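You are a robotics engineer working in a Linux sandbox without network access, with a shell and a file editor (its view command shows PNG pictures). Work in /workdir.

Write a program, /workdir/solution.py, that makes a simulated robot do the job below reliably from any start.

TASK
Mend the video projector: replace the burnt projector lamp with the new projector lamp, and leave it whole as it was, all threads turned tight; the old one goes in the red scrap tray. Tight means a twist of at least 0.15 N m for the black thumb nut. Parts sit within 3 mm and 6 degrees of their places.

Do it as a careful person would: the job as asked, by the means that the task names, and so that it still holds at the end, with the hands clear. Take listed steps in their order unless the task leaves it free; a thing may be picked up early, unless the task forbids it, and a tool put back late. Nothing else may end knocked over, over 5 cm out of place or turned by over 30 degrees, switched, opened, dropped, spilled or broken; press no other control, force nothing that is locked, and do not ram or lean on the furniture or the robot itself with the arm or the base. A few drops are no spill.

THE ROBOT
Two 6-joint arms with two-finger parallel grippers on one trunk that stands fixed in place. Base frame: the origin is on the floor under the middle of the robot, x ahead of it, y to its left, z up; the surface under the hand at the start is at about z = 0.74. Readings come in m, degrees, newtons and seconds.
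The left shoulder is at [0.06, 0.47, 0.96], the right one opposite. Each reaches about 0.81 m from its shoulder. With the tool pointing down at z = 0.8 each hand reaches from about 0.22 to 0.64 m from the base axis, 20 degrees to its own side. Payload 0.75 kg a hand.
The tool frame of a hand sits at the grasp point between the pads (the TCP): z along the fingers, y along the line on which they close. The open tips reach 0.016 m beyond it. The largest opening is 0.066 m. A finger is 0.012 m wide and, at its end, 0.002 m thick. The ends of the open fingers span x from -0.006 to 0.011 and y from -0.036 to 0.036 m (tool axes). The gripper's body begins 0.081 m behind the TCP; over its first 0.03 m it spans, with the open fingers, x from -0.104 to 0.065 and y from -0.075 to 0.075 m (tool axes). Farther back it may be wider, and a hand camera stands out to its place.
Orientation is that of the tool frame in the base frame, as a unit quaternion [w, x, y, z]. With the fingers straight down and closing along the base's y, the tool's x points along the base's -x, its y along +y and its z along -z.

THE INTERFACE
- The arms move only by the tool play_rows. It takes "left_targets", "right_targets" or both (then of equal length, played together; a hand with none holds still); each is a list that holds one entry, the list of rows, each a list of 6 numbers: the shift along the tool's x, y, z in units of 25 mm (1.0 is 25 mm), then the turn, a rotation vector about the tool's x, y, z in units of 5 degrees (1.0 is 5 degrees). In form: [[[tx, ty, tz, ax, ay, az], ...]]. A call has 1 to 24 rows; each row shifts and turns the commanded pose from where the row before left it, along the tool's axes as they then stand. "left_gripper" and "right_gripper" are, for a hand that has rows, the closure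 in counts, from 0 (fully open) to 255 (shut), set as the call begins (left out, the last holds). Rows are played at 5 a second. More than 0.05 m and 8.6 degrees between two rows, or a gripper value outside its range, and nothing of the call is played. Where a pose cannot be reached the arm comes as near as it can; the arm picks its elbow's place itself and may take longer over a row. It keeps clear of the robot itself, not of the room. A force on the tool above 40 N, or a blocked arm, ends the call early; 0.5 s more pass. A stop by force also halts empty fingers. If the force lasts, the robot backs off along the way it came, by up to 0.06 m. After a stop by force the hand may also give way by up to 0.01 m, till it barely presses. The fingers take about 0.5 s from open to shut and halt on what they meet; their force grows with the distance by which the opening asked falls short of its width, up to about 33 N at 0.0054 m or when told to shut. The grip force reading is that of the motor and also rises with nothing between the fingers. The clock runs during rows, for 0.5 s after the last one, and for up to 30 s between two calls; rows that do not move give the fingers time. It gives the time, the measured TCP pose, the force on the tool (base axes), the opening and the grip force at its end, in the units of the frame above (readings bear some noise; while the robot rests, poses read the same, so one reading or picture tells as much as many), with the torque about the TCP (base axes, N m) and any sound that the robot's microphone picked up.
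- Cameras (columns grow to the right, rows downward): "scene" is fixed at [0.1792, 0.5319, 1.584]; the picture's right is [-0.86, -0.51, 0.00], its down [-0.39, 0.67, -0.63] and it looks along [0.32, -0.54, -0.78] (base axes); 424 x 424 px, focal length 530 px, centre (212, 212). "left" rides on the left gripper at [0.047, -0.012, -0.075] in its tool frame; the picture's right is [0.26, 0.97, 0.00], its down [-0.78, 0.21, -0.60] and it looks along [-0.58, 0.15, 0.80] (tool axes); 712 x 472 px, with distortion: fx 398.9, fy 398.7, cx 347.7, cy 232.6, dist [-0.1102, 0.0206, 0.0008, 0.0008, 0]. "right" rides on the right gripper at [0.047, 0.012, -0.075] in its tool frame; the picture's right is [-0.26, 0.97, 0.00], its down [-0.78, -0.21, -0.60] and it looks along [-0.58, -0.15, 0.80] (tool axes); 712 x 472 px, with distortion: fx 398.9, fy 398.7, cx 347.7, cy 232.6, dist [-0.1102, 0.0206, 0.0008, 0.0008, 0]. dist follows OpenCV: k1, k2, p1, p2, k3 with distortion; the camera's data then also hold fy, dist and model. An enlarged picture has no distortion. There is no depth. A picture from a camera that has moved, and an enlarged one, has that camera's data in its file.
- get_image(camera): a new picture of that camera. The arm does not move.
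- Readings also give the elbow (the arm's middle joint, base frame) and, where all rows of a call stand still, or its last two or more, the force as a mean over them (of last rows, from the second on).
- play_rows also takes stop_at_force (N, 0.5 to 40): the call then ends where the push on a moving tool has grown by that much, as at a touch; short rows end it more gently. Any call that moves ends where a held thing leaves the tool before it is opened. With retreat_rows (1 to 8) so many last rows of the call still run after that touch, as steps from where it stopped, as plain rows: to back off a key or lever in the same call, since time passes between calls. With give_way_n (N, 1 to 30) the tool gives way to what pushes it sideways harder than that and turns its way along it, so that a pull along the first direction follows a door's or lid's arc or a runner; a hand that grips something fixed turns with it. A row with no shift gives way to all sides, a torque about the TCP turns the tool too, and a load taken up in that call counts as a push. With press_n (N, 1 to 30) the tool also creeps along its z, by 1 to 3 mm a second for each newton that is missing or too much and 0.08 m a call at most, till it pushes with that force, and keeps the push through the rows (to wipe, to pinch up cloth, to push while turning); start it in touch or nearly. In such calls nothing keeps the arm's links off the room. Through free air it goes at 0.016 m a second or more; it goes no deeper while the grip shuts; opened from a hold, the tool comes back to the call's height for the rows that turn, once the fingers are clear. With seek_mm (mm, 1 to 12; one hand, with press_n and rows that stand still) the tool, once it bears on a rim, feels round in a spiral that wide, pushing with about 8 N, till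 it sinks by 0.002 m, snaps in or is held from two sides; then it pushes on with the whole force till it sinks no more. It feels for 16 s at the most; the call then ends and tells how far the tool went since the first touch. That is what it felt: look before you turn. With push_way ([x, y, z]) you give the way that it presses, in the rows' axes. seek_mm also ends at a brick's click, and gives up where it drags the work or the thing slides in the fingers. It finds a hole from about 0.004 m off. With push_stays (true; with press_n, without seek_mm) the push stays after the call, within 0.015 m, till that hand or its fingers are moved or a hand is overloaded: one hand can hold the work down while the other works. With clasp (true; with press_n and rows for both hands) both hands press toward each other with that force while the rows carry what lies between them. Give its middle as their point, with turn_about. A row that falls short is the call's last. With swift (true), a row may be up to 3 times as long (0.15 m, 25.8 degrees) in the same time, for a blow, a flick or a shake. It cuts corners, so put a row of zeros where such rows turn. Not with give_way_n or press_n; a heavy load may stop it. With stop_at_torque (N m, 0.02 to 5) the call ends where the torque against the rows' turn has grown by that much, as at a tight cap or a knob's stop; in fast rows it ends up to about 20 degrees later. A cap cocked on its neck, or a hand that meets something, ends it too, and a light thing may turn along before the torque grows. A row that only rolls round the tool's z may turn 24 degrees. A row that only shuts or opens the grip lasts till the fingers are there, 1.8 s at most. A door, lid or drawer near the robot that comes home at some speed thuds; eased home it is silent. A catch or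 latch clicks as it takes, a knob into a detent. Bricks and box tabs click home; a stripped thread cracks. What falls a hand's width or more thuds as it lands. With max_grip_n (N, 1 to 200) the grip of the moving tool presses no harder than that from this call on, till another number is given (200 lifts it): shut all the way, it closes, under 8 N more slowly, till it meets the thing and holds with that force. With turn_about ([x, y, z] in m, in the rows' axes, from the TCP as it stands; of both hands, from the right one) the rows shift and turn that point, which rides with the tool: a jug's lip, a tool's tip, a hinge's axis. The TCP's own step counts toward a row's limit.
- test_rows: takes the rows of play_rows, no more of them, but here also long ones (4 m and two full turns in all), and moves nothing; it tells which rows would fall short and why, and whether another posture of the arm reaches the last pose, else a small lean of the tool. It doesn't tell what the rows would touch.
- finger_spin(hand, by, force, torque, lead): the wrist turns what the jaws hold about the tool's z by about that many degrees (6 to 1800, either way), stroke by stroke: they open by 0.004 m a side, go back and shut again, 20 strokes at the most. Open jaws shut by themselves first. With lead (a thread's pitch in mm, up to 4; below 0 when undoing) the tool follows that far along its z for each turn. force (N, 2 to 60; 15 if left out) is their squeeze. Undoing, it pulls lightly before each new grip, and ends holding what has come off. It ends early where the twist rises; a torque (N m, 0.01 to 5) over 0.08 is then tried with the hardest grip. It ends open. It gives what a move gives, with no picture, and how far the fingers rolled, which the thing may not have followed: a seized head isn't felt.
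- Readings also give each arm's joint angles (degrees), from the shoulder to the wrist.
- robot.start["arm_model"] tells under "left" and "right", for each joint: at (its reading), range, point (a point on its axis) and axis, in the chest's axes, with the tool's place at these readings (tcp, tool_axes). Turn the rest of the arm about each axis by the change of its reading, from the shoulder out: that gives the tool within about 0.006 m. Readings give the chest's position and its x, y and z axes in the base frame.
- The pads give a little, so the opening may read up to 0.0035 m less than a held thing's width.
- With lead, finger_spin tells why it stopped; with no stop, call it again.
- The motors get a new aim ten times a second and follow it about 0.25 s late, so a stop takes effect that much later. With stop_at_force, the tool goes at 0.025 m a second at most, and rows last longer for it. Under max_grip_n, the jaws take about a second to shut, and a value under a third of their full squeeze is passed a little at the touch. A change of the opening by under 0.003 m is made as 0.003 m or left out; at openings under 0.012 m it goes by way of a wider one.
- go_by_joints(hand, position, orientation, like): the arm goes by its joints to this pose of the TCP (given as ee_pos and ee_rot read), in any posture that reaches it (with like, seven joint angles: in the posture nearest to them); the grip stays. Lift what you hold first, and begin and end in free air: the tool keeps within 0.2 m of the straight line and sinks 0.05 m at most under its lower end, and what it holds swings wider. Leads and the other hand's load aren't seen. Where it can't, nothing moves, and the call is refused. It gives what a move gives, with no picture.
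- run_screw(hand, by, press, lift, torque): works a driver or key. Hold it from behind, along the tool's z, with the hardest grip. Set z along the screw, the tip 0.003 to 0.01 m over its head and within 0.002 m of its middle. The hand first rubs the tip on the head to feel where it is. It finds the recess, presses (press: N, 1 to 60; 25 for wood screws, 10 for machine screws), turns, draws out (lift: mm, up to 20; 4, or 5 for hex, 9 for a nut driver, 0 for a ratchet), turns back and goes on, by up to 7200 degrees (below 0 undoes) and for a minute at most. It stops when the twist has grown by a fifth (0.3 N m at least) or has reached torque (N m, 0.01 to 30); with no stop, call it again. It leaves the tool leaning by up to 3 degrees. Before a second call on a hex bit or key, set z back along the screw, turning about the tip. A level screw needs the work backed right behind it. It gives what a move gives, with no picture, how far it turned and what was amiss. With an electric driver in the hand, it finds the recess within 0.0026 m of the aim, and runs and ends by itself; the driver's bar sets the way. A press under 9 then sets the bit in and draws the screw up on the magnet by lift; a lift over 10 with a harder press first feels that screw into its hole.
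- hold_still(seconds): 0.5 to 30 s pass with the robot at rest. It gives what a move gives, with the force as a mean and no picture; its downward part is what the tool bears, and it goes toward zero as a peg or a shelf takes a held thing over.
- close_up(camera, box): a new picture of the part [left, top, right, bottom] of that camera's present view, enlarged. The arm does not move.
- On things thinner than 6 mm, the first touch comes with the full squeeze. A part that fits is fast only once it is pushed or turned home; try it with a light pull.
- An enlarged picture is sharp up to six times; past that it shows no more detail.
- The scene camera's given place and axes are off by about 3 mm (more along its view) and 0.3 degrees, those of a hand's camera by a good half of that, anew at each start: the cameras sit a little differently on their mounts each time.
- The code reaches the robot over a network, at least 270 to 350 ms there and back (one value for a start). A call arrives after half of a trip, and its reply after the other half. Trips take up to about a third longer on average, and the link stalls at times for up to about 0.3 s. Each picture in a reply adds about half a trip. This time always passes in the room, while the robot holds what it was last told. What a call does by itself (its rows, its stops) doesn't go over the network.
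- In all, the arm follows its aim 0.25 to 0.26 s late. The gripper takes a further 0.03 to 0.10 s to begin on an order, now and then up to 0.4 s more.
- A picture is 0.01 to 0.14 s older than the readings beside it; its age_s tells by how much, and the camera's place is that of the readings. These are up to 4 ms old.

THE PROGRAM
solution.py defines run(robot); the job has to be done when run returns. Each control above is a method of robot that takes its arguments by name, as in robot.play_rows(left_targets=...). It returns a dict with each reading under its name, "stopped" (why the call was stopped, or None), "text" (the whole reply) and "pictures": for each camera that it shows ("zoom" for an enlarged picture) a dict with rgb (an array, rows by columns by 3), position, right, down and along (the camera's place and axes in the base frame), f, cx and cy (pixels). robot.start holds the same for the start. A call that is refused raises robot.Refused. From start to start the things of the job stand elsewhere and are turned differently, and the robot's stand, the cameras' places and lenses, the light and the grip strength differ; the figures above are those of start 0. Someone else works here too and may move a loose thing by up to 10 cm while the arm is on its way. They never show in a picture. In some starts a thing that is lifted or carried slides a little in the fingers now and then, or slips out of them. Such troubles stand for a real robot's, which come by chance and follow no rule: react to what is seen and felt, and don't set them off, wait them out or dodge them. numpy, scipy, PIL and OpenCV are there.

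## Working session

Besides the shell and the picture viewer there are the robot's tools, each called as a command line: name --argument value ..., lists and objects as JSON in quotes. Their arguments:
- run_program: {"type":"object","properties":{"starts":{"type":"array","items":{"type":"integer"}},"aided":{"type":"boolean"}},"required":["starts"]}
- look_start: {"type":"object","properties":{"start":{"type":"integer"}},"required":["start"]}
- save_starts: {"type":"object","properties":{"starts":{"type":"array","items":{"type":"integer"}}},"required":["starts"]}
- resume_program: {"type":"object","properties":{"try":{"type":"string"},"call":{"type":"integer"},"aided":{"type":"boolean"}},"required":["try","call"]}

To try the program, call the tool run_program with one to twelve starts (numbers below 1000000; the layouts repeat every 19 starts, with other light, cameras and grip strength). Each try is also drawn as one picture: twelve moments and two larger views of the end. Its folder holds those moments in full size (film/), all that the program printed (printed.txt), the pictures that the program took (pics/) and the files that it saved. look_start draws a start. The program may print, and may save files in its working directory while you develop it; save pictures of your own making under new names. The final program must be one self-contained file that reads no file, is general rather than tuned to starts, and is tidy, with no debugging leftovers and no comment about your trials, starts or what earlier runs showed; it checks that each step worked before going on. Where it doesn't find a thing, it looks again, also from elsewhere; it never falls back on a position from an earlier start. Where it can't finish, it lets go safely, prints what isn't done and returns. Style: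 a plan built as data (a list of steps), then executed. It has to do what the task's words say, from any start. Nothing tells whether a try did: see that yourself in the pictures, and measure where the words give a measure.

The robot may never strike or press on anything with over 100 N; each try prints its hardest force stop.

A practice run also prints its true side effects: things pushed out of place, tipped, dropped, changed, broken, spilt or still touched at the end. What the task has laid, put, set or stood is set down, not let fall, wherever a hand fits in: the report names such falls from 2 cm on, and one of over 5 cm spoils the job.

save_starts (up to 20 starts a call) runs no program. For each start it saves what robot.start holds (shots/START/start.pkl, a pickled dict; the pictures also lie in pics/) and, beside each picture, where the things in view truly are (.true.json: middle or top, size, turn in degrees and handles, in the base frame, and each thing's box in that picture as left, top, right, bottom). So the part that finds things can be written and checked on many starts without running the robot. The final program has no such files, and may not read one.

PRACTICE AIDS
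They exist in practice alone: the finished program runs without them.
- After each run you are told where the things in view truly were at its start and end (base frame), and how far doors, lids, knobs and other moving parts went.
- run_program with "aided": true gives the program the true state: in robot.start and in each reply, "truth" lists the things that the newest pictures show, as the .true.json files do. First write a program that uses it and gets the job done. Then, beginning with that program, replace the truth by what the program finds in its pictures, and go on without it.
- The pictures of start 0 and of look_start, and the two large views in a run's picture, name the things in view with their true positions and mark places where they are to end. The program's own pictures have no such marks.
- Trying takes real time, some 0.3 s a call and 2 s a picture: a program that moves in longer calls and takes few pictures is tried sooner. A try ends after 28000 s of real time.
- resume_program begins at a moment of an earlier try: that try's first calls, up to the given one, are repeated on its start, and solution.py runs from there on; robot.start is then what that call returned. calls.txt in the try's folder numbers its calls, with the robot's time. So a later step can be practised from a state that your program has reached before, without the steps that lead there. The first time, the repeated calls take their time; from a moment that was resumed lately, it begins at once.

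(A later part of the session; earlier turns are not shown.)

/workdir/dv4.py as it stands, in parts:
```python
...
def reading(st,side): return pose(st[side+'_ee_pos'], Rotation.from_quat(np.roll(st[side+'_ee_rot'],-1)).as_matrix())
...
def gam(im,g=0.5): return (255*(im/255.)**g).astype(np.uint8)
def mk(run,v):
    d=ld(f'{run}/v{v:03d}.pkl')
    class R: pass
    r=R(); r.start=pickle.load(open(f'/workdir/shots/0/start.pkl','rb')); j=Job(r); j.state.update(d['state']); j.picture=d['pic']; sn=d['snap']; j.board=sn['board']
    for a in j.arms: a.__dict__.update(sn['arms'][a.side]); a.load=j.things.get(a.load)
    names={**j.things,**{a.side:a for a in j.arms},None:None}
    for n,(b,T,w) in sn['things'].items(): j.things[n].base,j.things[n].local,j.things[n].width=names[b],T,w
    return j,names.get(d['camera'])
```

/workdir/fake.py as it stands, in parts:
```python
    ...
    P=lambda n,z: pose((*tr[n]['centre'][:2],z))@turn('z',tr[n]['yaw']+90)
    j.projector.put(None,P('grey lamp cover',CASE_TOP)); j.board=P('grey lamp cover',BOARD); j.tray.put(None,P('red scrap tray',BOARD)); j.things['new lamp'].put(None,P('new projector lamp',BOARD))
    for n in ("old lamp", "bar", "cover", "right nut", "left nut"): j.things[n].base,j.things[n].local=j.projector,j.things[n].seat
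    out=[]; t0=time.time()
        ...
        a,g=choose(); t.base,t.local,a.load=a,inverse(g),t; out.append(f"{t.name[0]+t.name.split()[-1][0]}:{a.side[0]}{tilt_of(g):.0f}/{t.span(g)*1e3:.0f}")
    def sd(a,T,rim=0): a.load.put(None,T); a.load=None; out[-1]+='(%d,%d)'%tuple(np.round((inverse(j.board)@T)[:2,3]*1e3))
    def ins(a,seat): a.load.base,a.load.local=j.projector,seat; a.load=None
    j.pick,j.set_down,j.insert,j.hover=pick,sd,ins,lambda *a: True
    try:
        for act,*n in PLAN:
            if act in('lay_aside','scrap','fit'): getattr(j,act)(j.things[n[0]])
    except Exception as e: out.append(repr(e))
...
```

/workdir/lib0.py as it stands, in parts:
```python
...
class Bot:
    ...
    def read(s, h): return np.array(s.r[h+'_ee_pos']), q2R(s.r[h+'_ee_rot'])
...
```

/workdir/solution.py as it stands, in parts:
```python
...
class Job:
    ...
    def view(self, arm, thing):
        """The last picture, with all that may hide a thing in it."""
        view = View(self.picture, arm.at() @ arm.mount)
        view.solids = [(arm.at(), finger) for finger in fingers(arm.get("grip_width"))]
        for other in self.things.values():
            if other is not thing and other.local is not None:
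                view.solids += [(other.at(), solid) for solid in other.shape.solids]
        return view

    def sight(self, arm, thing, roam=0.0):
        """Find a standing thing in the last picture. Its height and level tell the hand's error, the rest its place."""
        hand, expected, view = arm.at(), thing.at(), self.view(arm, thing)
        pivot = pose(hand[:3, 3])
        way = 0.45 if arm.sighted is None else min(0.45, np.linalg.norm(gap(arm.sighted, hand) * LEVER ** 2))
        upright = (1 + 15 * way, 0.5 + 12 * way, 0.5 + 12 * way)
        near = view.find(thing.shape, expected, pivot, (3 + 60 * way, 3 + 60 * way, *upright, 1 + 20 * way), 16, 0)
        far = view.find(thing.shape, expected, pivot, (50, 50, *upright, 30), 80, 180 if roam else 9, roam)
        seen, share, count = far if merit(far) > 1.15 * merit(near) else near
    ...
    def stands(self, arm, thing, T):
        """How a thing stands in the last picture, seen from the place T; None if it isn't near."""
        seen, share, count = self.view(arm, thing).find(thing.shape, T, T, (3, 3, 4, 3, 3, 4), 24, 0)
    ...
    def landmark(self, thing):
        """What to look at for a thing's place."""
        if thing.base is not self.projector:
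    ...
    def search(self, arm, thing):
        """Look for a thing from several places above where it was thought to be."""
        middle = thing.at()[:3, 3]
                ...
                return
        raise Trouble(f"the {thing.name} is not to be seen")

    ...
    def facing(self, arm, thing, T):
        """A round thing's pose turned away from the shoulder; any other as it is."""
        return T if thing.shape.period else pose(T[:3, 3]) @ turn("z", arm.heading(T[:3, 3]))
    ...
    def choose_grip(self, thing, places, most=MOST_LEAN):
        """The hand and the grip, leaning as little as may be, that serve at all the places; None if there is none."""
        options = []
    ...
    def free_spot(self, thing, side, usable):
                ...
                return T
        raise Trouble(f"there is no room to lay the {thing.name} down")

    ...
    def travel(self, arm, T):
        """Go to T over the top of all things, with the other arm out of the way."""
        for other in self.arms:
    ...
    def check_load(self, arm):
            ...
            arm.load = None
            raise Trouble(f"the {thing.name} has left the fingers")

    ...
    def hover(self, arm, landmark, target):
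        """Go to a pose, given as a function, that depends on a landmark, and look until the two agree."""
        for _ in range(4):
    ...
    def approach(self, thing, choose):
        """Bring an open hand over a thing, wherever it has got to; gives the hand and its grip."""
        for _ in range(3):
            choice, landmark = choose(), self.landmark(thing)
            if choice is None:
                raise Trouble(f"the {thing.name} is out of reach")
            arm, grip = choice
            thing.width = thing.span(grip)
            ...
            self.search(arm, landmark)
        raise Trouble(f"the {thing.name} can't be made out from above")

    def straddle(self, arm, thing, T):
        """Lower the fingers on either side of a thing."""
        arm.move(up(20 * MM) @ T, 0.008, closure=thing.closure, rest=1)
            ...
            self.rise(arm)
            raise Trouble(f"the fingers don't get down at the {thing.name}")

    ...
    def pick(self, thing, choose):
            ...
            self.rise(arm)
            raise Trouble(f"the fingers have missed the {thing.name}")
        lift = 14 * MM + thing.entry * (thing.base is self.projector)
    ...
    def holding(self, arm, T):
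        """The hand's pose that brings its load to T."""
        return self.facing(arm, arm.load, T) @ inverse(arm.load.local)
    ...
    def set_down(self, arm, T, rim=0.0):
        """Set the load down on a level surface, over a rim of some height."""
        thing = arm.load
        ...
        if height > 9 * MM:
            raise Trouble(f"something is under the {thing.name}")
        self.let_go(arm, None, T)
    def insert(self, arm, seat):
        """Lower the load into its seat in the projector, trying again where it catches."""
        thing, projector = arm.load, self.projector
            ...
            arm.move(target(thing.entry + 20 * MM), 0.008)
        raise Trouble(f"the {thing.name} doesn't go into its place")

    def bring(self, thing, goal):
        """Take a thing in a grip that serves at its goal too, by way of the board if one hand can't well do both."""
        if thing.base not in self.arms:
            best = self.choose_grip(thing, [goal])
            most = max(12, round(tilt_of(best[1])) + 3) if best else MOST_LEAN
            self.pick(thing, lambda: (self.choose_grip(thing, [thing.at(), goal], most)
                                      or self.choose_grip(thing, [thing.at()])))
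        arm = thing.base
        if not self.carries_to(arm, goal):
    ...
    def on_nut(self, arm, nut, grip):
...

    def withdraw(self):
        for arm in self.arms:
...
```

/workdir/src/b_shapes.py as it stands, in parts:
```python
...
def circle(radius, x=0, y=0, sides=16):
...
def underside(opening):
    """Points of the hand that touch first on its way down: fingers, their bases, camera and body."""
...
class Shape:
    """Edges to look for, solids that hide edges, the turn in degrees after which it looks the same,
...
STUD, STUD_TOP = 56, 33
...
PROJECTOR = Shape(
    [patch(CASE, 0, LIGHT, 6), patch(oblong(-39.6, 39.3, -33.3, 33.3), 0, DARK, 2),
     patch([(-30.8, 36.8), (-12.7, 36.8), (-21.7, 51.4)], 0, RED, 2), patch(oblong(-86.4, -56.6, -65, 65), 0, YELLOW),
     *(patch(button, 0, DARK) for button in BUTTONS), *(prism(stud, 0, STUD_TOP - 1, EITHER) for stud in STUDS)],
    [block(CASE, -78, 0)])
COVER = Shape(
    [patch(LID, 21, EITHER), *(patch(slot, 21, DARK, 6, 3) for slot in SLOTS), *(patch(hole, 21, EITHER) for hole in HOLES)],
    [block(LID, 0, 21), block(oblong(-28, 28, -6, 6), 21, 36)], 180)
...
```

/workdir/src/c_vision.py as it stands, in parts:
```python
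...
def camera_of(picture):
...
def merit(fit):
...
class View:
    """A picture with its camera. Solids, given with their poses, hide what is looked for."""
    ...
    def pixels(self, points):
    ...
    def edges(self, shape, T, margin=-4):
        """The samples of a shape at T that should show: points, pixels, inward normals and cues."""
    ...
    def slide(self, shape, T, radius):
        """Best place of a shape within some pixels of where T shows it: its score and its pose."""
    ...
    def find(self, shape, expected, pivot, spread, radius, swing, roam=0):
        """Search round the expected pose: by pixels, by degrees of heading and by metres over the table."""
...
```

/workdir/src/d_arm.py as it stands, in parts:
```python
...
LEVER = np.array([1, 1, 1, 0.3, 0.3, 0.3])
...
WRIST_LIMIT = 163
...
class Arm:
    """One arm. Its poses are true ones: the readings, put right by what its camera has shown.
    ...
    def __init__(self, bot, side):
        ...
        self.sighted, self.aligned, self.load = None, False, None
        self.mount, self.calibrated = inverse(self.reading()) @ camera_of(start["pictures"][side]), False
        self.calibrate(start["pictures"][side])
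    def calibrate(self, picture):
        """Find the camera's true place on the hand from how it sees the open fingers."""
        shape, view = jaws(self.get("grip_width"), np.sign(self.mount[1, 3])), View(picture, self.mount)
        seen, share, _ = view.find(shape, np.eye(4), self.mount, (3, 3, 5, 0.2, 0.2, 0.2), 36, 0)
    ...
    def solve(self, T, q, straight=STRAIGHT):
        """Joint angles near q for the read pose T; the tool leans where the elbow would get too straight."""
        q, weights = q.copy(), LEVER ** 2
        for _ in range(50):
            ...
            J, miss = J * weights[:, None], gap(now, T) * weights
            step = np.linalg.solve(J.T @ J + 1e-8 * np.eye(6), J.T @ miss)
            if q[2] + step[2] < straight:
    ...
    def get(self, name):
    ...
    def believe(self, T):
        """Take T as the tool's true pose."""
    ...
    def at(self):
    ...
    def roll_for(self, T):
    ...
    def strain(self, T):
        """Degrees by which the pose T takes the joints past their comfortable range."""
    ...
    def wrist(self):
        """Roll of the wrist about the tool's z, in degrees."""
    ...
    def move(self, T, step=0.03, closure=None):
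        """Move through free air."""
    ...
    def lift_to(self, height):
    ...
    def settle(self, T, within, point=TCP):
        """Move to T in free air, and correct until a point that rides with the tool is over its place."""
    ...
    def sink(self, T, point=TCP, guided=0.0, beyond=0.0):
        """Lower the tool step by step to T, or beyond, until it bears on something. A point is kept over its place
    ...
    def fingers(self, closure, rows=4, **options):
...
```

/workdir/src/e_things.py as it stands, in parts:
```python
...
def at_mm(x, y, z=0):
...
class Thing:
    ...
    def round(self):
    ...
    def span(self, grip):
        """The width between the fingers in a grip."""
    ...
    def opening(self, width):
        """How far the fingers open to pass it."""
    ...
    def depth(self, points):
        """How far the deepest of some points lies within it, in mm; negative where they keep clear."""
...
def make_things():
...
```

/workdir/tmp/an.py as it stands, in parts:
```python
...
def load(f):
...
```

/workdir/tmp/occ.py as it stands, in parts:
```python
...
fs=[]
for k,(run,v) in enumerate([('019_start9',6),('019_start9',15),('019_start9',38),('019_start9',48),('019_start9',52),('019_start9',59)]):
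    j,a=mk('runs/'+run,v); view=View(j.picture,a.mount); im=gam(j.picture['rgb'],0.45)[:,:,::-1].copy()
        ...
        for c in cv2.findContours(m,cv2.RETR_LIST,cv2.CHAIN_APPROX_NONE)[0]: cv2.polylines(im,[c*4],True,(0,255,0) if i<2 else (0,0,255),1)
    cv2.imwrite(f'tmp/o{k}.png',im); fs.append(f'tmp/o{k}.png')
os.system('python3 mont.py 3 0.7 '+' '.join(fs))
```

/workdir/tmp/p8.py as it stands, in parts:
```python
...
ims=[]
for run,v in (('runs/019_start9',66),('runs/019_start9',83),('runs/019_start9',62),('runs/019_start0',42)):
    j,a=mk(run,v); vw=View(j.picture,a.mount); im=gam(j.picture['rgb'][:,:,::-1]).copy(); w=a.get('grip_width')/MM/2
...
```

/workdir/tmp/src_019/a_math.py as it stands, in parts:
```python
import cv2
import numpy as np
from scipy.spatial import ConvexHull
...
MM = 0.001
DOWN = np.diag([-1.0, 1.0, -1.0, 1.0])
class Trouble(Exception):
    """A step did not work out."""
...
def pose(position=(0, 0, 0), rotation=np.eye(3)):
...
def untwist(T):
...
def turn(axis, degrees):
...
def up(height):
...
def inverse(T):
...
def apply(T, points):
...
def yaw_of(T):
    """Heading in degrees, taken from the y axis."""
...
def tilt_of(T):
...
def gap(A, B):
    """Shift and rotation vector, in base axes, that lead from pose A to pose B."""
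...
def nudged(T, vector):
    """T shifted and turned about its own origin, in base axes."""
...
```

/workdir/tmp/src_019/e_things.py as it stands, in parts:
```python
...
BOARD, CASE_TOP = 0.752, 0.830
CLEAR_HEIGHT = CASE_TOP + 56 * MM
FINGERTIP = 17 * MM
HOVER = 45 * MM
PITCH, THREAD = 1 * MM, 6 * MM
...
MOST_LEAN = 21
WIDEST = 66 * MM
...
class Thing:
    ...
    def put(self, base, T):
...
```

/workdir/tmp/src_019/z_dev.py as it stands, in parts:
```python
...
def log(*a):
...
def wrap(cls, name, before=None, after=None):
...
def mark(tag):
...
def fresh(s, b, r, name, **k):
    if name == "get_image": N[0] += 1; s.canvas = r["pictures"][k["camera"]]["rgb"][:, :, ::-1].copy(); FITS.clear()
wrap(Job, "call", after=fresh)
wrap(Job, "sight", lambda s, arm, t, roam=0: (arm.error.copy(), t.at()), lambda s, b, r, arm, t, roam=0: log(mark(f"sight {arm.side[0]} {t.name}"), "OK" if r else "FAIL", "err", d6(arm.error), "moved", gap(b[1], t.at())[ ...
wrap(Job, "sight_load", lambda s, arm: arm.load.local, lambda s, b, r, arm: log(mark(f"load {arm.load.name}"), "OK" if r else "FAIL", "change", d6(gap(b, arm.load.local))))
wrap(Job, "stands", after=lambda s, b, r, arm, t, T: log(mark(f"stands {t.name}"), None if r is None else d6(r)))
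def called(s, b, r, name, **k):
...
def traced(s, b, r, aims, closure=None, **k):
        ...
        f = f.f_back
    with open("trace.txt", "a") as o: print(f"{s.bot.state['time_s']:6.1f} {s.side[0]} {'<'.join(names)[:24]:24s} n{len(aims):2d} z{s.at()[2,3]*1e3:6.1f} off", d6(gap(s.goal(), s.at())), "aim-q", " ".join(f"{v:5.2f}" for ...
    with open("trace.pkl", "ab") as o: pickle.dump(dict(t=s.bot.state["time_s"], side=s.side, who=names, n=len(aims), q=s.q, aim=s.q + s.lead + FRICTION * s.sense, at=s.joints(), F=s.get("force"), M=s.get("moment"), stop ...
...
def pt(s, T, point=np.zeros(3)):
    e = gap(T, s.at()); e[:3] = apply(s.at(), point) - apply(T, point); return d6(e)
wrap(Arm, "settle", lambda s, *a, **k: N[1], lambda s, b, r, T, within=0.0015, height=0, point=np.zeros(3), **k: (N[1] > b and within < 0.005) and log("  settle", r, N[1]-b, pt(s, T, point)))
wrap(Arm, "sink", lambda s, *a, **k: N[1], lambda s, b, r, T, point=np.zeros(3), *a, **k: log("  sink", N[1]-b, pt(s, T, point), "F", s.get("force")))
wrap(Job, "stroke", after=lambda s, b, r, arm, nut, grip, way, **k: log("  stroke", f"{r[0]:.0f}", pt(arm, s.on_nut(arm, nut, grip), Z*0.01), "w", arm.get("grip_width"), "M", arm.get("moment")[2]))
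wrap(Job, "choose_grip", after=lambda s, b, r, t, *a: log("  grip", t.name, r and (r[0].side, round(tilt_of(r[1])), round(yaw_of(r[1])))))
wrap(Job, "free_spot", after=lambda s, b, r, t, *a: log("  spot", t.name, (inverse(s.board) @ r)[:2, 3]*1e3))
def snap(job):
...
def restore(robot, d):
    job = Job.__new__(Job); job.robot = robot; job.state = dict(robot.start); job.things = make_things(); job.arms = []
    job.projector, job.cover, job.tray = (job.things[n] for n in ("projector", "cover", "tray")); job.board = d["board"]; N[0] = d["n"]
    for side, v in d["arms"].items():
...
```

```bash
cd /workdir; sed -i 's/q, weights = q.copy(), LEVER \*\* 2/q, weights = q.copy(), LEVER ** 2.7/; s/1e-8 \* np.eye(6), J.T @ miss/1e-9 * np.eye(6), J.T @ miss/' src/d_arm.py
cat > src/f_job.py <<'E'


# ---------------------------------------------------------------- the job

class Job:
    def __init__(self, robot):
        self.robot, self.state = robot, dict(robot.start)
        self.arms = [Arm(self, "right"), Arm(self, "left")]
        self.things = make_things()
        self.projector, self.cover, self.tray = (self.things[name] for name in ("projector", "cover", "tray"))
        self.board = self.picture = None

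    def call(self, name, **arguments):
        reply = getattr(self.robot, name)(**arguments)
        self.state.update(reply)
        return reply

    # ------------------------------------------------------------ seeing

    def shoot(self, camera):
        self.picture = self.call("get_image", camera=camera)["pictures"][camera]
        for arm in self.arms:
            if arm.side == camera and not arm.calibrated and arm.get("grip_width") > WIDEST - 3 * MM:
                arm.calibrate(self.picture)

    def view(self, arm, thing):
        """The last picture, with all that may hide a thing in it."""
        view = View(self.picture, arm.at() @ arm.mount)
        view.solids = [(arm.at(), finger) for finger in fingers(arm.get("grip_width"))]
        for other in self.things.values():
            if other is not thing and other.local is not None:
                view.solids += [(other.at(), solid) for solid in other.shape.solids]
        return view

    def sight(self, arm, thing, roam=0.0):
        """Find a standing thing in the last picture. Its height and level tell the hand's error, the rest its place."""
        hand, expected, view = arm.at(), thing.at(), self.view(arm, thing)
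        pivot = pose(hand[:3, 3])
        way = 0.45 if arm.sighted is None else min(0.45, np.linalg.norm(gap(arm.sighted, hand) * LEVER ** 2))
        tilt = 0.02 if arm.load or thing.round else 0.3 + way if arm.aligned else 5
        upright = (1 + 10 * way, tilt, tilt)
        near = view.find(thing.shape, expected, pivot, (3 + 40 * way, 3 + 40 * way, *upright, 1 + 20 * way), 16, 0)
        far = view.find(thing.shape, expected, pivot, (50, 50, *upright, 30), 80, 180 if roam else 9, roam)
        seen, share, count = far if far[2] >= 30 and merit(far) > 1.15 * merit(near) else near
        if share < 0.5 or count < (30 if roam else 10):
            return False
        fix = twist(np.r_[0, 0, 0, np.cross(seen[:3, 2], Z)])
        fix = pivot @ fix @ inverse(pivot)
        fix = up(expected[2, 3] - (fix @ seen)[2, 3]) @ fix
        if not roam and not arm.aligned and self.projector in (thing, thing.base):
            fix, arm.aligned = expected @ inverse(seen), True
        arm.believe(fix @ hand)
        arm.sighted = None if roam else arm.at()
        seen = pose((fix @ seen)[:3, 3]) @ turn("z", yaw_of(fix @ seen))
        if thing.base is None:
            thing.local = seen
        else:
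            thing.base.local = seen @ inverse(thing.local)
        return True

    def sight_load(self, arm, first=False):
        """Find in the last picture how the held thing sits in the fingers, which may let it slide."""
        thing, view = arm.load, self.view(arm, arm.load)
        pivot, swivel = arm.at() @ up(10 * MM), 0.3 if thing.round else 3
        near = view.find(thing.shape, thing.at(), pivot, (0.7, 0.3, 0.7, 0.3, 0.2 * swivel, 0.3), 6, 0)
        far = view.find(thing.shape, thing.at(), pivot, (4, 0.3, 4, 0.7, swivel, 1), 30, 0)
        seen, share, count = far if first or merit(far) > 1.15 * merit(near) else near
        if share < 0.4 or count < 20:
            return False
        thing.put(arm, seen)
        return True

    def stands(self, arm, thing, T, spread):
        """How a thing stands in the last picture, seen from the place T; None if it isn't near."""
        seen, share, count = self.view(arm, thing).find(thing.shape, T, T, spread, 24, 0)
        return untwist(inverse(T) @ seen) if share > 0.4 and count >= 15 else None

    def landmark(self, thing):
        """What to look at for a thing's place."""
        if self.projector not in (thing, thing.base):
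            return thing
        return self.cover if self.cover.base is self.projector else self.projector

    def search(self, arm, thing):
        """Look for a thing from several places above where it was thought to be."""
        outward = pose(arm.points[0] * [1, 1, 0]) @ arm.outward(thing.at())
        for back, swing in ((0.08, 0), (0.1, 18), (0.1, -18), (0.18, 0), (0.0, 0)):
            distance = np.clip(arm.distance(thing.at()) - back, 0.24, 0.48)
            self.travel(arm, outward @ turn("z", swing) @ pose((distance, 0, 1.0)) @ DOWN)
            self.shoot(arm.side)
            if self.sight(arm, thing, roam=0.13):
                return
        raise Trouble(f"the {thing.name} is not to be seen")

    # ------------------------------------------------------------ planning

    def facing(self, arm, thing, T):
        """A round thing's pose turned away from the shoulder; any other as it is."""
        return pose(T[:3, 3]) @ arm.outward(T) if thing.round else T

    def crowding(self, thing, points):
        """How far some points go into the other things that stand about, in mm; negative where they keep clear."""
        return max(other.depth(points) for other in self.things.values() if other is not thing and other.base not in self.arms)

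    def cramped(self, arm, thing, grip, place):
        """By how many mm the hand lacks room at a thing on the board."""
        if place[2, 3] > BOARD + 2 * MM:
            return 0
        hand = apply(self.facing(arm, thing, place) @ grip, underside(thing.opening(thing.span(grip))))
        return max(self.crowding(thing, hand) + 7, 0)

    def reaches(self, arm, thing, grip, place, ease=0):
        """Whether an arm can hold a thing at a place and above it."""
        T = self.facing(arm, thing, place) @ grip
        stages = ((max(HOVER, thing.entry + 10 * MM), 2), (max(CLEAR_HEIGHT - place[2, 3], 0), 20), (0, 0.1))
        return all(arm.strain(up(lift) @ T) <= slack + ease for lift, slack in stages)

    def carries_to(self, arm, place):
        return self.reaches(arm, arm.load, inverse(arm.load.local), place, 12)

    def choose_grip(self, thing, places, most=MOST_LEAN, squeeze=0):
        """The hand and the grip, leaning as little as may be, that serve at all the places; None if there is none."""
        options = []
        for arm, flip, lean in product(self.arms, range(0, 360, 45 if thing.round else 90), range(-most, most + 1, 3)):
            distance = max(arm.distance(place) for place in places)
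            grip = up(abs(lean) * 0.08 * MM) @ thing.grip @ turn("z", flip) @ up(10 * MM) @ turn("y", lean) @ up(-10 * MM)
            if distance < 0.72 and thing.span(grip) < WIDEST - 20 * MM:
                lack = max(self.cramped(arm, thing, grip, place) for place in places)
                roll = max(abs(arm.roll_for(self.facing(arm, thing, place) @ grip)) for place in places)
                if lack <= squeeze and roll < WRIST_LIMIT:
                    options.append((abs(lean) + roll / 25 + 20 * distance + abs(flip % 180 > 0) * 18 + 5 * lack, arm, grip))
        for _, arm, grip in sorted(options, key=lambda option: option[0]):
            if all(self.reaches(arm, thing, grip, place) for place in places):
                return arm, grip
        return None

    def any_grip(self, thing):
        return self.choose_grip(thing, [thing.at()], squeeze=15)

    def free_spot(self, arm, usable=lambda T: True):
        """The usable place on the board for a hand's load that is clear of all things and nearest to its liking."""
        thing = arm.load
        x0, x1, y0, y1, _ = thing.boxes[0]
        ground = np.array(list(product(np.linspace(x0, x1, 7), np.linspace(y0, y1, 7), [0]))) * MM
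        spots = [(x, y) for x in range(-180, -59, 15) for y in range(-180, 301, 15)
                 if x + x0 > -215 and y + y0 > -260 and y + y1 < 360]
        for spot in sorted(spots, key=lambda spot: np.abs(np.subtract(spot, thing.spots[arm.side])) @ (3, 1)):
            T = self.board @ at_mm(*spot)
            if (self.crowding(thing, apply(T, ground)) < -14 and not self.cramped(arm, thing, inverse(thing.local), T)
                    and self.carries_to(arm, T) and usable(T)):
                return T
        raise Trouble(f"there is no room to lay the {thing.name} down")

    # ------------------------------------------------------------ moving

    def travel(self, arm, T):
        """Go to T over the top of all things, with the other arm out of the way."""
        for other in self.arms:
            if other is not arm and np.linalg.norm(other.goal()[:3, 3] - other.home[:3, 3]) > 0.04:
                self.go_over(other, other.home)
        self.go_over(arm, T)

    def go_over(self, arm, T):
        if np.linalg.norm(gap(arm.goal(), T)[[0, 1, 5]] * LEVER[[0, 1, 5]] ** 2) > 0.025:
            safe = CLEAR_HEIGHT + (arm.at()[2, 3] - arm.load.at()[2, 3] if arm.load else FINGERTIP)
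            arm.lift_to(safe - 3 * MM)
            if T[2, 3] < safe:
                arm.move(up(safe - T[2, 3]) @ T)
        arm.move(T, 0.025)
        self.check_load(arm)

    def check_load(self, arm):
        thing = arm.load
        if thing and not self.spans(arm, thing):
            T = thing.at()
            thing.put(None, pose((*T[:2, 3], BOARD)) @ turn("z", yaw_of(T)))
            arm.load = None
            raise Trouble(f"the {thing.name} has left the fingers")

    def spans(self, arm, thing):
        return -5 * MM < arm.get("grip_width") - thing.width < 3 * MM

    def hover(self, arm, landmark, target):
        """Go to a pose, given as a function, that depends on a landmark, and look until the two agree."""
        for _ in range(5):
            self.travel(arm, target())
            self.shoot(arm.side)
            if not self.sight(arm, landmark):
                self.search(arm, landmark)
            elif np.linalg.norm(gap(arm.goal(), target()) * LEVER) < 12 * MM:
                return
        raise Trouble(f"the {landmark.name} can't be made out from above")

    def approach(self, thing, choose):
        """Bring an open hand over a thing, wherever it has got to; gives the hand and its grip."""
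        for _ in range(6):
            choice, landmark, before = choose(), self.landmark(thing), thing.at()
            if choice is None:
                raise Trouble(f"the {thing.name} is out of reach")
            arm, grip = choice
            thing.width = thing.span(grip)
            self.travel(arm, up(HOVER) @ self.facing(arm, thing, before) @ grip)
            self.shoot(arm.side)
            if not self.sight(arm, landmark):
                self.search(arm, landmark)
            elif np.linalg.norm(gap(before, thing.at())[:3]) < 10 * MM:
                return arm, grip
        raise Trouble(f"the {thing.name} can't be made out from above")

    def look_again(self, arm, thing):
        """Make sure, from just above it, that a thing has stayed where it was."""
        before = thing.at()
        self.shoot(arm.side)
        if not self.sight(arm, self.landmark(thing)) or np.linalg.norm(gap(before, thing.at())[:3]) > 8 * MM:
            self.rise(arm)
            raise Trouble(f"the {thing.name} isn't where it was")

    def straddle(self, arm, thing, T):
        """Lower the fingers on either side of a thing."""
        arm.settle(up(LOW) @ T, 3 * MM, Z * 10 * MM)
        if arm.sink(T, Z * 10 * MM) > 3.5 * MM:
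            self.rise(arm)
            raise Trouble(f"the fingers don't get down at the {thing.name}")

    def rise(self, arm):
        arm.move(up(HOVER + 5 * MM) @ arm.at(), 0.012)
        arm.fingers(0, 2)

    def pick(self, thing, choose):
        arm, grip = self.approach(thing, choose)
        arm.move(up(LOW + 3 * MM) @ self.facing(arm, thing, thing.at()) @ grip, 0.008, thing.closure)
        self.look_again(arm, thing)
        T = self.facing(arm, thing, thing.at())
        self.straddle(arm, thing, T @ grip)
        arm.fingers(255, 6, max_grip_n=thing.force)
        if not self.spans(arm, thing):
            arm.fingers(thing.closure)
            self.rise(arm)
            raise Trouble(f"the fingers have missed the {thing.name}")
        lift = 14 * MM + thing.entry * (thing.base is self.projector)
        off = untwist(inverse(arm.at()) @ T @ grip) * [1, 0, 1, 0, 1, 0]
        arm.load, thing.base, thing.local = thing, arm, twist(off) @ inverse(grip)
        arm.lift_to(arm.at()[2, 3] + lift)
        self.check_load(arm)
        self.shoot(arm.side)
        self.sight_load(arm, first=True)

    def holding(self, arm, T):
        """The hand's pose that brings its load to T."""
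        return self.facing(arm, arm.load, T) @ inverse(arm.load.local)

    def let_go(self, arm, base, T):
        """Open the hand, lift it and look at what it has left."""
        thing, arm.load = arm.load, None
        arm.fingers(thing.closure)
        thing.put(base, T)
        self.rise(arm)
        self.shoot(arm.side)
        if not self.sight(arm, self.landmark(thing)):
            self.search(arm, self.landmark(thing))

    def set_down(self, arm, T, rim=0.0):
        """Set the load down on a level surface, over a rim of some height."""
        thing = arm.load
        self.travel(arm, up(rim + 25 * MM) @ self.holding(arm, T))
        self.shoot(arm.side)
        self.sight_load(arm)
        arm.settle(up(rim + 20 * MM) @ self.holding(arm, T), 4 * MM)
        height = arm.sink(self.holding(arm, T), beyond=10 * MM)
        self.check_load(arm)
        if height > 9 * MM:
            raise Trouble(f"something is under the {thing.name}")
        self.let_go(arm, None, T)

    def insert(self, arm, seat):
        """Lower the load into its seat in the projector, trying again where it catches."""
        thing, projector, landmark = arm.load, self.projector, self.landmark(self.projector)

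        def target(height):
            return up(height) @ self.holding(arm, projector.at() @ seat)

        above = max(thing.entry + 25 * MM, CLEAR_HEIGHT - (projector.at() @ seat)[2, 3])
        self.hover(arm, landmark, lambda: target(above))
        self.sight_load(arm)
        for attempt in range(14):
            arm.settle(target(thing.entry + 9 * MM), 2 * MM)
            self.check_load(arm)
            self.shoot(arm.side)
            self.sight_load(arm)
            self.sight(arm, landmark)
            shift = pose(turn("z", 137.5 * attempt)[:3, 0] * 0.7 * MM * np.sqrt(max(attempt - 1, 0)))
            point = apply(thing.local, Z * (STUD_TOP * MM - thing.entry) * (thing is self.cover))
            arm.settle(shift @ target(thing.entry + 7 * MM), 0.6 * MM, point)
            height = arm.sink(shift @ target(0), point, thing.entry, 4 * MM)
            self.check_load(arm)
            if height < (1.5 if thing.round else 4) * MM:
                return self.let_go(arm, projector, projector.at() @ seat)
            arm.lift_to(target(thing.entry + 12 * MM)[2, 3])
        raise Trouble(f"the {thing.name} doesn't go into its place")

    def bring(self, thing, goal):
        """Take a thing in a grip that serves at its goal too, by way of the board if one hand can't well do both."""
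        for _ in range(3):
            if thing.base not in self.arms:
                best = self.choose_grip(thing, [goal])
                most = max(12, round(tilt_of(best[1])) + 3) if best else MOST_LEAN
                self.pick(thing, lambda: self.choose_grip(thing, [thing.at(), goal], most) or self.any_grip(thing))
            arm = thing.base
            if self.carries_to(arm, goal):
                return arm
            self.set_down(arm, self.free_spot(arm, lambda T: self.choose_grip(thing, [T, goal], most)))
        raise Trouble(f"no hand gets the {thing.name} to its place")

    # ------------------------------------------------------------ threads

    def nut_rise(self, arm, nut):
        """How far a nut stands above the cover in the last picture."""
        seen = self.stands(arm, nut, nut.at(), (0.5, 0.5, 4, 0.1, 0.1, 1))
        if seen is not None:
            nut.local = up(seen[2]) @ nut.local
        return nut.local[2, 3] - nut.seat[2, 3]

    def take_nut(self, arm, nut, grip, way):
        """Put the fingers round a nut on its stud, with the wrist wound up for a stroke; gives the nut's rise."""
        def target():
            T = self.facing(arm, nut, nut.at()) @ grip
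            return T @ turn("z", np.degrees(untwist(inverse(T) @ arm.goal())[5]))

        arm.move(up(LOW) @ target(), 0.008, nut.closure)
        arm.roll(-way * WRIST_LIMIT - arm.wrist())
        self.look_again(arm, nut)
        rise = self.nut_rise(arm, nut)
        self.straddle(arm, nut, target())
        return rise

    def stroke(self, arm, nut, way, rate=23.9, **options):
        """Turn a nut as far as the wrist goes; gives the rise that this makes and the reason of a stop."""
        start = arm.wrist()
        stopped = arm.roll(way * WRIST_LIMIT - start, 5, rate, closure=255, max_grip_n=nut.force, **options)
        more = (start - arm.wrist()) / 360 * PITCH * self.spans(arm, nut)
        nut.local = up(np.clip(nut.local[2, 3] - nut.seat[2, 3] + more, 0, THREAD)) @ nut.seat
        return more, stopped

    def wind(self, arm, friction):
        """Turn on in small steps until the twist is well past tight; gives the greatest twist."""
        most = 0.0
        for _ in range(16):
            if most > 1.5 * TIGHT or arm.wrist() > WRIST_LIMIT + 8:
                break
            arm.roll(2.5)
            arm.fingers(255, 2)
            most = max(most, arm.twist() - friction)
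        return most

    # ------------------------------------------------------------ steps

    def survey(self):
        right, left = self.arms
        for arm in self.arms:
            arm.move(arm.home, closure=0)
        self.shoot("scene")
        guess = pose((0.46, -0.03, CASE_TOP))
        whole = Shape([PROJECTOR.edges, COVER.edges], COVER.solids)
        view = View(self.picture, camera_of(self.picture))
        T, share, _ = view.find(whole, guess, guess, (100, 100, 1, 0.3, 0.3, 30), 40, 36, 0.2)
        self.projector.put(None, pose((*T[:2, 3], CASE_TOP)) @ turn("z", yaw_of(T)) if share > 0.35 else guess)
        for name in ("old lamp", "bar", "cover", "right nut", "left nut"):
            self.things[name].base, self.things[name].local = self.projector, self.things[name].seat
        if share <= 0.35:
            self.search(right, self.cover)
        self.board = up(BOARD - CASE_TOP) @ self.projector.at()
        for arm, thing, place in ((left, self.things["new lamp"], at_mm(30, 280)), (right, self.tray, at_mm(40, -190))):
            thing.put(None, self.board @ place)
            self.search(arm, thing)

    def undo(self, nut):
        arm, grip = self.approach(nut, lambda: self.any_grip(nut))
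        undone = 0.0
        for _ in range(16):
            rise = self.take_nut(arm, nut, grip, -1)
            if rise < THREAD - 1.5 * MM:
                undone = min(undone, rise + 0.7 * MM)
            undone += self.stroke(arm, nut, -1)[0]
            arm.fingers(nut.closure, 2)
            if undone > THREAD + 0.9 * MM:
                return self.rise(arm)
        self.rise(arm)
        raise Trouble(f"the {nut.name} doesn't come loose")

    def lay_aside(self, thing):
        if thing.base not in self.arms:
            self.pick(thing, lambda: self.any_grip(thing))
        self.set_down(thing.base, self.free_spot(thing.base))

    def scrap(self, thing):
        def goal():
            square = (yaw_of(self.tray.at()) - yaw_of(self.board) + 45) % 90 - 45
            return pose(self.tray.at()[:3, 3] + Z * 4 * MM, (self.board @ turn("z", square))[:3, :3])

        arm = self.bring(thing, goal())
        self.hover(arm, self.tray, lambda: up(CLEAR_HEIGHT - BOARD) @ self.holding(arm, goal()))
        self.set_down(arm, goal(), rim=24 * MM)
        if not self.sight(arm, self.tray):
            self.search(arm, self.tray)
        if np.abs(apply(inverse(self.tray.at()), thing.at()[:3, 3])[:2]).max() > 30 * MM:
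            raise Trouble(f"the {thing.name} isn't in the tray")

    def fit(self, thing):
        seat = up(THREAD) @ thing.seat if thing.round else thing.seat
        arm = self.bring(thing, self.projector.at() @ seat)
        self.insert(arm, seat)
        spread = (0.5, 0.5, 4, 0.1, 0.1, 1) if thing.round else (2, 2, 3, 2, 2, 3)
        self.stands(arm, thing, thing.at(), spread)

    def tighten(self, nut):
        arm, grip = self.approach(nut, lambda: self.any_grip(nut))
        free = []
        for _ in range(16):
            rise = self.take_nut(arm, nut, grip, 1)
            stopped = self.stroke(arm, nut, 1, 8 if rise < 2 * MM else 23.9, stop_at_torque=0.8 * TIGHT)[1]
            friction = np.median(free) if free else TIGHT
            twist = self.wind(arm, friction) if stopped or arm.twist() > friction + 0.8 * TIGHT else 0
            free += [] if twist else [arm.twist()]
            arm.fingers(nut.closure, 2)
            if twist > 1.3 * TIGHT and rise < 2 * MM:
                print(f"The {nut.name} is tight at {twist:.2f} N m.")
                return self.rise(arm)
        self.rise(arm)
        raise Trouble(f"the {nut.name} doesn't get tight")

    def withdraw(self):
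        for arm in self.arms:
            self.go_over(arm, arm.home)


PLAN = [
    ("survey",),
    ("undo", "right nut"), ("lay_aside", "right nut"),
    ("undo", "left nut"), ("lay_aside", "left nut"),
    ("lay_aside", "cover"),
    ("lay_aside", "bar"),
    ("scrap", "old lamp"),
    ("fit", "new lamp"),
    ("fit", "bar"),
    ("fit", "cover"),
    ("fit", "right nut"), ("tighten", "right nut"),
    ("fit", "left nut"), ("tighten", "left nut"),
    ("withdraw",),
]
E
python3 - <<'E'
def sub(f,a,b):
    s=open(f).read(); assert s.count(a)==1,(f,a,s.count(a)); open(f,'w').write(s.replace(a,b))
sub('/workdir/src/a_math.py','import cv2\n','from itertools import product\n\nimport cv2\n')
F='/workdir/src/f_job.py'
sub(F,'''        for _ in range(3):
            if thing.base not in self.arms:
                best = self.choose_grip(thing, [goal])
                most = max(12, round(tilt_of(best[1])) + 3) if best else MOST_LEAN
''','''        best = self.choose_grip(thing, [goal])
        most = max(12, round(tilt_of(best[1])) + 3) if best else MOST_LEAN
        for _ in range(3):
            if thing.base not in self.arms:
''')
Z='/workdir/src/z_dev.py'
sub(Z,'wrap(Job, "sight_load", lambda s, arm: arm.load.local, lambda s, b, r, arm:','wrap(Job, "sight_load", lambda s, arm, **k: arm.load.local, lambda s, b, r, arm, **k:')
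sub(Z,'after=lambda s, b, r, arm, t, T: log(mark(f"stands','after=lambda s, b, r, arm, t, T, *a: log(mark(f"stands')
sub(Z,'lambda s, b, r, T, within=0.0015, height=0, point=np.zeros(3), **k: (N[1] > b and within < 0.005) and log(','lambda s, b, r, T, within, point=np.zeros(3): (N[1] > b) and log(')
sub(Z,'''wrap(Job, "stroke", after=lambda s, b, r, arm, nut, grip, way, **k: log("  stroke", f"{r[0]:.0f}", pt(arm, s.on_nut(arm, nut, grip), Z*0.01), "w", arm.get("grip_width"), "M", arm.get("moment")[2]))''',
'''wrap(Job, "stroke", lambda s, arm, *a, **k: arm.at(), lambda s, b, r, arm, nut, *a, **k: log("  stroke", f"{r[0]*1e3:.2f} rise {(nut.local[2,3]-nut.seat[2,3])*1e3:.1f}", gap(b, arm.at())[:3]*1e3, "w", arm.get("grip_width"), f"M {arm.twist():.2f}"))
wrap(Job, "wind", after=lambda s, b, r, arm, f: log("  wind", f"{r:.2f} + {f:.2f}"))''')
sub(Z,'after=lambda s, b, r, t, *a: log("  grip"','after=lambda s, b, r, t, *a, **k: log("  grip"')
sub(Z,'after=lambda s, b, r, t, *a: log("  spot", t.name,','after=lambda s, b, r, t, *a: log("  spot", t.load.name,')
sub(Z,'''f"w{s.get('grip_width')*1e3:.1f}", file=o)''','''f"w{s.get('grip_width')*1e3:.1f} M{s.twist():.2f}", file=o)''')
sub('/workdir/fake.py','j.pick,j.set_down,j.insert,j.hover=pick,sd,ins,lambda *a: True','j.pick,j.set_down,j.insert,j.hover=pick,sd,ins,lambda *a: True; j.sight=j.stands=j.hover')
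sub('/workdir/fake.py','a.load.put(None,T)','a.load.put(None,T)')
E
python3 fake.py 0 1 2 3 4 5 6 7 8 9 10 11 12 13 14 15 16 17 18
```

```text
0 rn:r0/25(-180,-165) ln:l6/25(-180,165) cc:r6/12(-90,-180) bb:r6/40(-165,-30) ol:r0/12(50,-190) nl:l0/12(-165,105) nl:r0/12 bb:r6/40 cc:r6/12 rn:r0/25 ln:l9/25 1s
1 rn:r0/25(-180,-165) ln:l6/25(-180,165) cc:r6/12(-90,-180) bb:r6/40(-165,-30) ol:r0/12(50,-190) nl:l0/12(-165,105) nl:r0/12 bb:r6/40 cc:r6/12 rn:r0/25 ln:l9/25 1s
2 rn:r0/25(-180,-165) ln:l6/25(-180,165) cc:r6/12(-90,-180) bb:r6/40(-165,-30) ol:r0/12(50,-190) nl:l0/12(-165,105) nl:r0/12 bb:r6/40 cc:r6/12 rn:r0/25 ln:l9/25 1s
3 rn:r0/25(-180,-165) ln:r0/25(-180,-90) cc:r0/12(-90,-180) bb:r0/40(-165,15) ol:r0/12(50,-190) nl:l0/12(-165,135) nl:r0/12 bb:r0/40 cc:r0/12 rn:r0/25 ln:r0/25 1s
4 rn:r0/25(-180,-165) ln:l6/25(-180,165) cc:r6/12(-90,-180) bb:r6/40(-165,-30) ol:r0/12(50,-190) nl:l0/12(-165,105) nl:r0/12 bb:r6/40 cc:r6/12 rn:r0/25 ln:l9/25 1s
5 rn:l9/25(-180,165) ln:l0/25(-180,225) cc:l0/12(-105,285) bb:l0/40(-165,30) ol:l0/12(-165,-90) ol:r0/12(50,-190) nl:l0/12 bb:l0/40 cc:l0/12 rn:l9/25 ln:l0/25 1s
6 rn:r0/25(-180,-165) ln:r6/25(-180,-105) cc:r0/12(-90,-180) bb:r0/40(-165,0) ol:r0/12(50,-190) nl:l15/12(-165,120) nl:r0/12 bb:r0/40 cc:r0/12 rn:r0/25 ln:r6/25 1s
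7 rn:r0/25(-180,-165) ln:r0/25(-180,-90) cc:r0/12(-90,-180) bb:r0/40(-165,15) ol:r0/12(50,-190) nl:l0/31(-165,135) nl:r0/12 bb:r0/40 cc:r0/12 rn:r0/25 ln:r0/25 1s
8 rn:r0/25(-180,-165) ln:l6/25(-180,165) cc:r6/12(-90,-180) bb:r6/40(-165,-30) ol:r0/12(50,-190) nl:l0/12(-165,105) nl:r0/12 bb:r6/40 cc:r6/12 rn:r0/25 ln:l9/25 1s
9 rn:r3/25(-180,-165) ln:l0/25(-180,180) cc:l12/12(-150,285) bb:l12/40(-165,30) ol:r12/12(50,-190) nl:l6/12 bb:l12/40 cc:l12/12 rn:r3/25 ln:l0/25 1s
10 rn:r0/25(-180,-165) ln:l6/25(-180,165) cc:r6/12(-90,-180) bb:r6/40(-165,-30) ol:r0/12(50,-190) nl:l0/12(-165,105) nl:r0/12 bb:r6/40 cc:r6/12 rn:r0/25 ln:l9/25 1s
11 rn:r3/25(-180,-165) ln:l0/25(-180,180) cc:l12/12(-150,285) bb:l12/40(-165,30) ol:r12/12(50,-190) nl:l6/12 bb:l12/40 cc:l12/12 rn:r3/25 ln:l0/25 1s
12 rn:r3/25(-180,-165) ln:l0/25(-180,180) cc:l12/12(-150,285) bb:l12/40(-165,30) ol:r12/12(50,-190) nl:l6/12 bb:l12/40 cc:l12/12 rn:r3/25 ln:l0/25 1s
13 rn:r0/25(-180,-165) ln:r0/25(-180,-90) cc:r0/12(-90,-180) bb:r0/40(-165,15) ol:r0/12(50,-190) nl:l0/12(-165,135) nl:r0/12 bb:r0/40 cc:r0/12 rn:r0/25 ln:r0/25 1s
14 rn:r0/25(-180,-165) ln:l9/25(-180,165) cc:r6/12(-90,-180) bb:r6/40(-165,-30) ol:r0/12(50,-190) nl:l0/12(-165,105) nl:r0/12 bb:r6/40 cc:r6/12 rn:r0/25 ln:l9/25 1s
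15 rn:r0/25(-180,-165) ln:l9/25(-180,165) cc:r6/12(-90,-180) bb:r6/40(-165,-30) ol:r0/12(50,-190) nl:l0/12(-165,105) nl:r0/12 bb:r6/40 cc:r6/12 rn:r0/25 ln:l9/25 1s
16 rn:r0/25(-180,-165) ln:r0/25(-180,-90) cc:r0/12(-90,-180) bb:r0/40(-165,15) ol:r0/12(50,-190) nl:l0/12(-165,135) nl:r0/12 bb:r0/40 cc:r0/12 rn:r0/25 ln:r0/25 1s
17 rn:r0/25(-180,-165) ln:l9/25(-180,165) cc:r6/12(-90,-180) bb:r6/40(-165,-30) ol:r0/12(50,-190) nl:l0/12(-165,105) nl:r0/12 bb:r6/40 cc:r6/12 rn:r0/25 ln:l9/25 1s
18 rn:r0/25(-180,-165) ln:r15/25(-180,-105) cc:r6/12(-90,-180) bb:r3/40(-165,0) ol:r0/12(50,-190) nl:l0/12(-165,120) nl:r0/12 bb:r3/40 cc:r6/12 rn:r0/25 ln:r15/25 1s
```

```bash
cd /workdir; python3 - <<'E'
s=open('dv4.py').read()
s=s.replace("    names={**j.things,**{a.side:a for a in j.arms},None:None}\n","    if '019_' in run:\n        for a in j.arms: a.believe(nudged(a.reading(),a.error))\n    names={**j.things,**{a.side:a for a in j.arms},None:None}\n")
open('dv4.py','w').write(s)
E
cat > tmp/c.py <<'E'
exec(open('dv4.py').read())
import re
for run in ['019_start9','019_start0','019_start18']:
    L=open(f'runs/{run}/log.txt').read().split('\n'); nut=None; out=[]
    for i,l in enumerate(L):
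        if '=====' in l:
            if out: print(run,nut,'\n   '+'\n   '.join(' '.join(f'{o[k]:5.2f}' for o in out) for k in range(len(out[0])))); out=[]
            m=re.search(r"(undo|tighten) \['(.*)'\]",l); nut=m and m.group(2)
        m=re.search(r'v(\d+) sight . cover',l)
        if nut and m and ('stroke' in L[i+1] or 'stroke' in L[i+2]):
            j,a=mk('runs/'+run,int(m.group(1))); t=j.things[nut]; j.sight(a,j.cover); dead=t.local[2,3]-t.seat[2,3]
            r=j.nut_rise(a,t); v=j.view(a,t)
            T,share,c=v.find(t.shape,t.at(),t.at(),(10,10,10,.1,.1,1),10,0); d=apply(inverse(t.seat)@inverse(j.projector.at()),T[:3,3])
            dt=(j.projector.at()[:3,:3]@(d*[1,1,0]))@a.at()[:3,:3]
            out.append((dead*1e3,r*1e3,d[2]*1e3,dt[0]*1e3,dt[1]*1e3,share))
E
python3 tmp/c.py
```

```text
019_start9 right nut 
    0.00  0.91  1.81  2.72  3.62  4.53  5.43  6.00
   -0.22  0.16  1.20  2.61  3.53  4.02  5.43  5.68
    0.03  1.70  2.11  3.48  5.39  4.76  6.67  6.99
    0.47  0.95  0.79  0.78  1.43  0.64  1.36  1.12
   -0.09  0.28  0.28  0.02  0.23 -0.16  0.23 -0.16
    0.54  0.46  0.50  0.49  0.46  0.50  0.49  0.56
019_start9 left nut 
    0.00  0.91  1.81  2.72  3.62  4.53  5.44  6.00
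   -0.08 -0.63  1.81  2.72  3.62  4.53  4.30  4.61
    0.49  1.26  2.18  4.09  4.55  4.84  7.16  6.32
    0.62  1.56  1.31  2.02  1.53  1.29  2.00  1.54
   -0.27 -0.52 -0.83 -1.07 -0.97 -0.83 -0.94 -0.60
    0.63  0.56  0.61  0.47  0.39  0.51  0.49  0.57
019_start9 right nut 
    6.00  5.10  4.19  3.28  2.38  1.47  0.57
    6.75  5.35  4.47  3.63  2.90  1.92  1.19
    7.16  5.23  4.57  3.68  2.82  1.86  1.04
    0.50  0.37  0.43  0.40  0.37  0.37  0.33
   -0.87 -0.92 -0.93 -0.92 -0.93 -0.92 -0.89
    0.49  0.57  0.49  0.53  0.41  0.46  0.47
019_start9 left nut 
    6.00  5.10  4.19  3.29  2.38  1.48  0.57
    6.25  5.61  4.75  4.00  3.05  2.06  0.96
    6.14  5.38  4.78  4.29  2.82  2.03  0.85
   -0.38 -0.26 -0.11  0.07 -0.24 -0.15 -0.19
   -0.04 -0.01 -0.14 -0.13 -0.05 -0.04 -0.06
    0.60  0.56  0.66  0.53  0.51  0.54  0.51
019_start0 right nut 
    0.00  0.91  1.81  2.72  3.62  4.53  5.43  6.00
   -0.79  0.25  0.81  2.28  3.44  4.25  5.13  5.93
   -0.14  1.96  2.71  3.03  4.46  5.66  6.11  7.23
    0.73  1.53  1.45  0.77  1.00  1.21  0.90  1.06
    0.10  0.58  0.58  0.15  0.28  0.21  0.24  0.39
    0.53  0.44  0.54  0.54  0.57  0.54  0.53  0.49
019_start0 left nut 
    0.00  0.91  1.81  2.72  3.62  4.53  5.44  6.00
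   -0.26  1.45  2.38  3.57  4.26  5.23  5.44  6.53
   -0.19  2.18  2.85  4.55  4.55  4.41  6.03  6.09
    0.15  0.59  0.63  0.81  0.53 -0.06  0.20  0.04
   -0.02  0.48  1.11  1.07  0.97  1.52  1.09  1.50
    0.56  0.47  0.49  0.47  0.49  0.43  0.37  0.54
019_start18 right nut 
    0.00  0.91  1.81  2.72  3.62  4.53  5.43  6.00
    0.10  0.63  1.81  2.34  3.45  4.62  5.43  6.00
    0.55  1.53  3.51  3.18  4.05  4.93  6.10  6.65
    0.76  0.96  1.30  0.92  0.80  0.69  0.93  1.28
    0.09  0.37  0.31  0.33  0.28  0.08  0.27  0.41
    0.57  0.56  0.43  0.57  0.50  0.63  0.50  0.47
019_start18 left nut 
    0.00  0.91  1.81  2.72  3.62  4.53  5.44  6.00
   -0.53  0.34  1.85  2.05  2.55  3.78  4.87  5.67
   -0.61  0.34  1.77  2.12  2.74  4.05  4.70  5.62
   -0.04  0.02 -0.01 -0.29 -0.28 -0.28 -0.26 -0.17
   -0.12  0.01  0.08  1.68  1.63  1.59  1.66  1.77
    0.64  0.66  0.57  0.51  0.61  0.63  0.59  0.56
```

```bash
cd /workdir; cat > tmp/c.py <<'E'
exec(open('dv4.py').read())
fs=[]
for k,(run,v,name) in enumerate([('019_start9',6,'right nut'),('019_start9',22,'left nut'),('019_start9',71,'right nut'),('019_start9',66,'right nut'),('019_start9',84,'left nut'),('019_start9',59,'right nut')]):
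    j,a=mk('runs/'+run,v); t=j.things[name]
    if t.base is j.projector: j.sight(a,j.cover)
    view=j.view(a,t); T,share,c=view.find(t.shape,t.at(),t.at(),(10,10,10,.1,.1,1),20,0)
    c0=view.pixels(apply(T,[[0,0,0.01]]))[0].astype(int)-75; c0=np.maximum(c0,0)
    im=cv2.resize(gam(j.picture['rgb'],0.5)[c0[1]:c0[1]+150,c0[0]:c0[0]+150,::-1],None,fx=3.4,fy=3.4,interpolation=cv2.INTER_CUBIC)
    for u in view.edges(t.shape,T)[1]: cv2.circle(im,tuple(np.round((u-c0+0.5)*3.4-0.5).astype(int).tolist()),1,(0,255,0),-1)
    print(share,c); cv2.imwrite(f'tmp/o{k}.png',im); fs.append(f'tmp/o{k}.png')
os.system('python3 mont.py 3 1 '+' '.join(fs))
E
python3 tmp/c.py
```

```text
0.5142857142857142 36
0.5285714285714286 37
0.5857142857142857 41
0.6153846153846154 32
0.5306122448979592 26
0.8428571428571429 59
```

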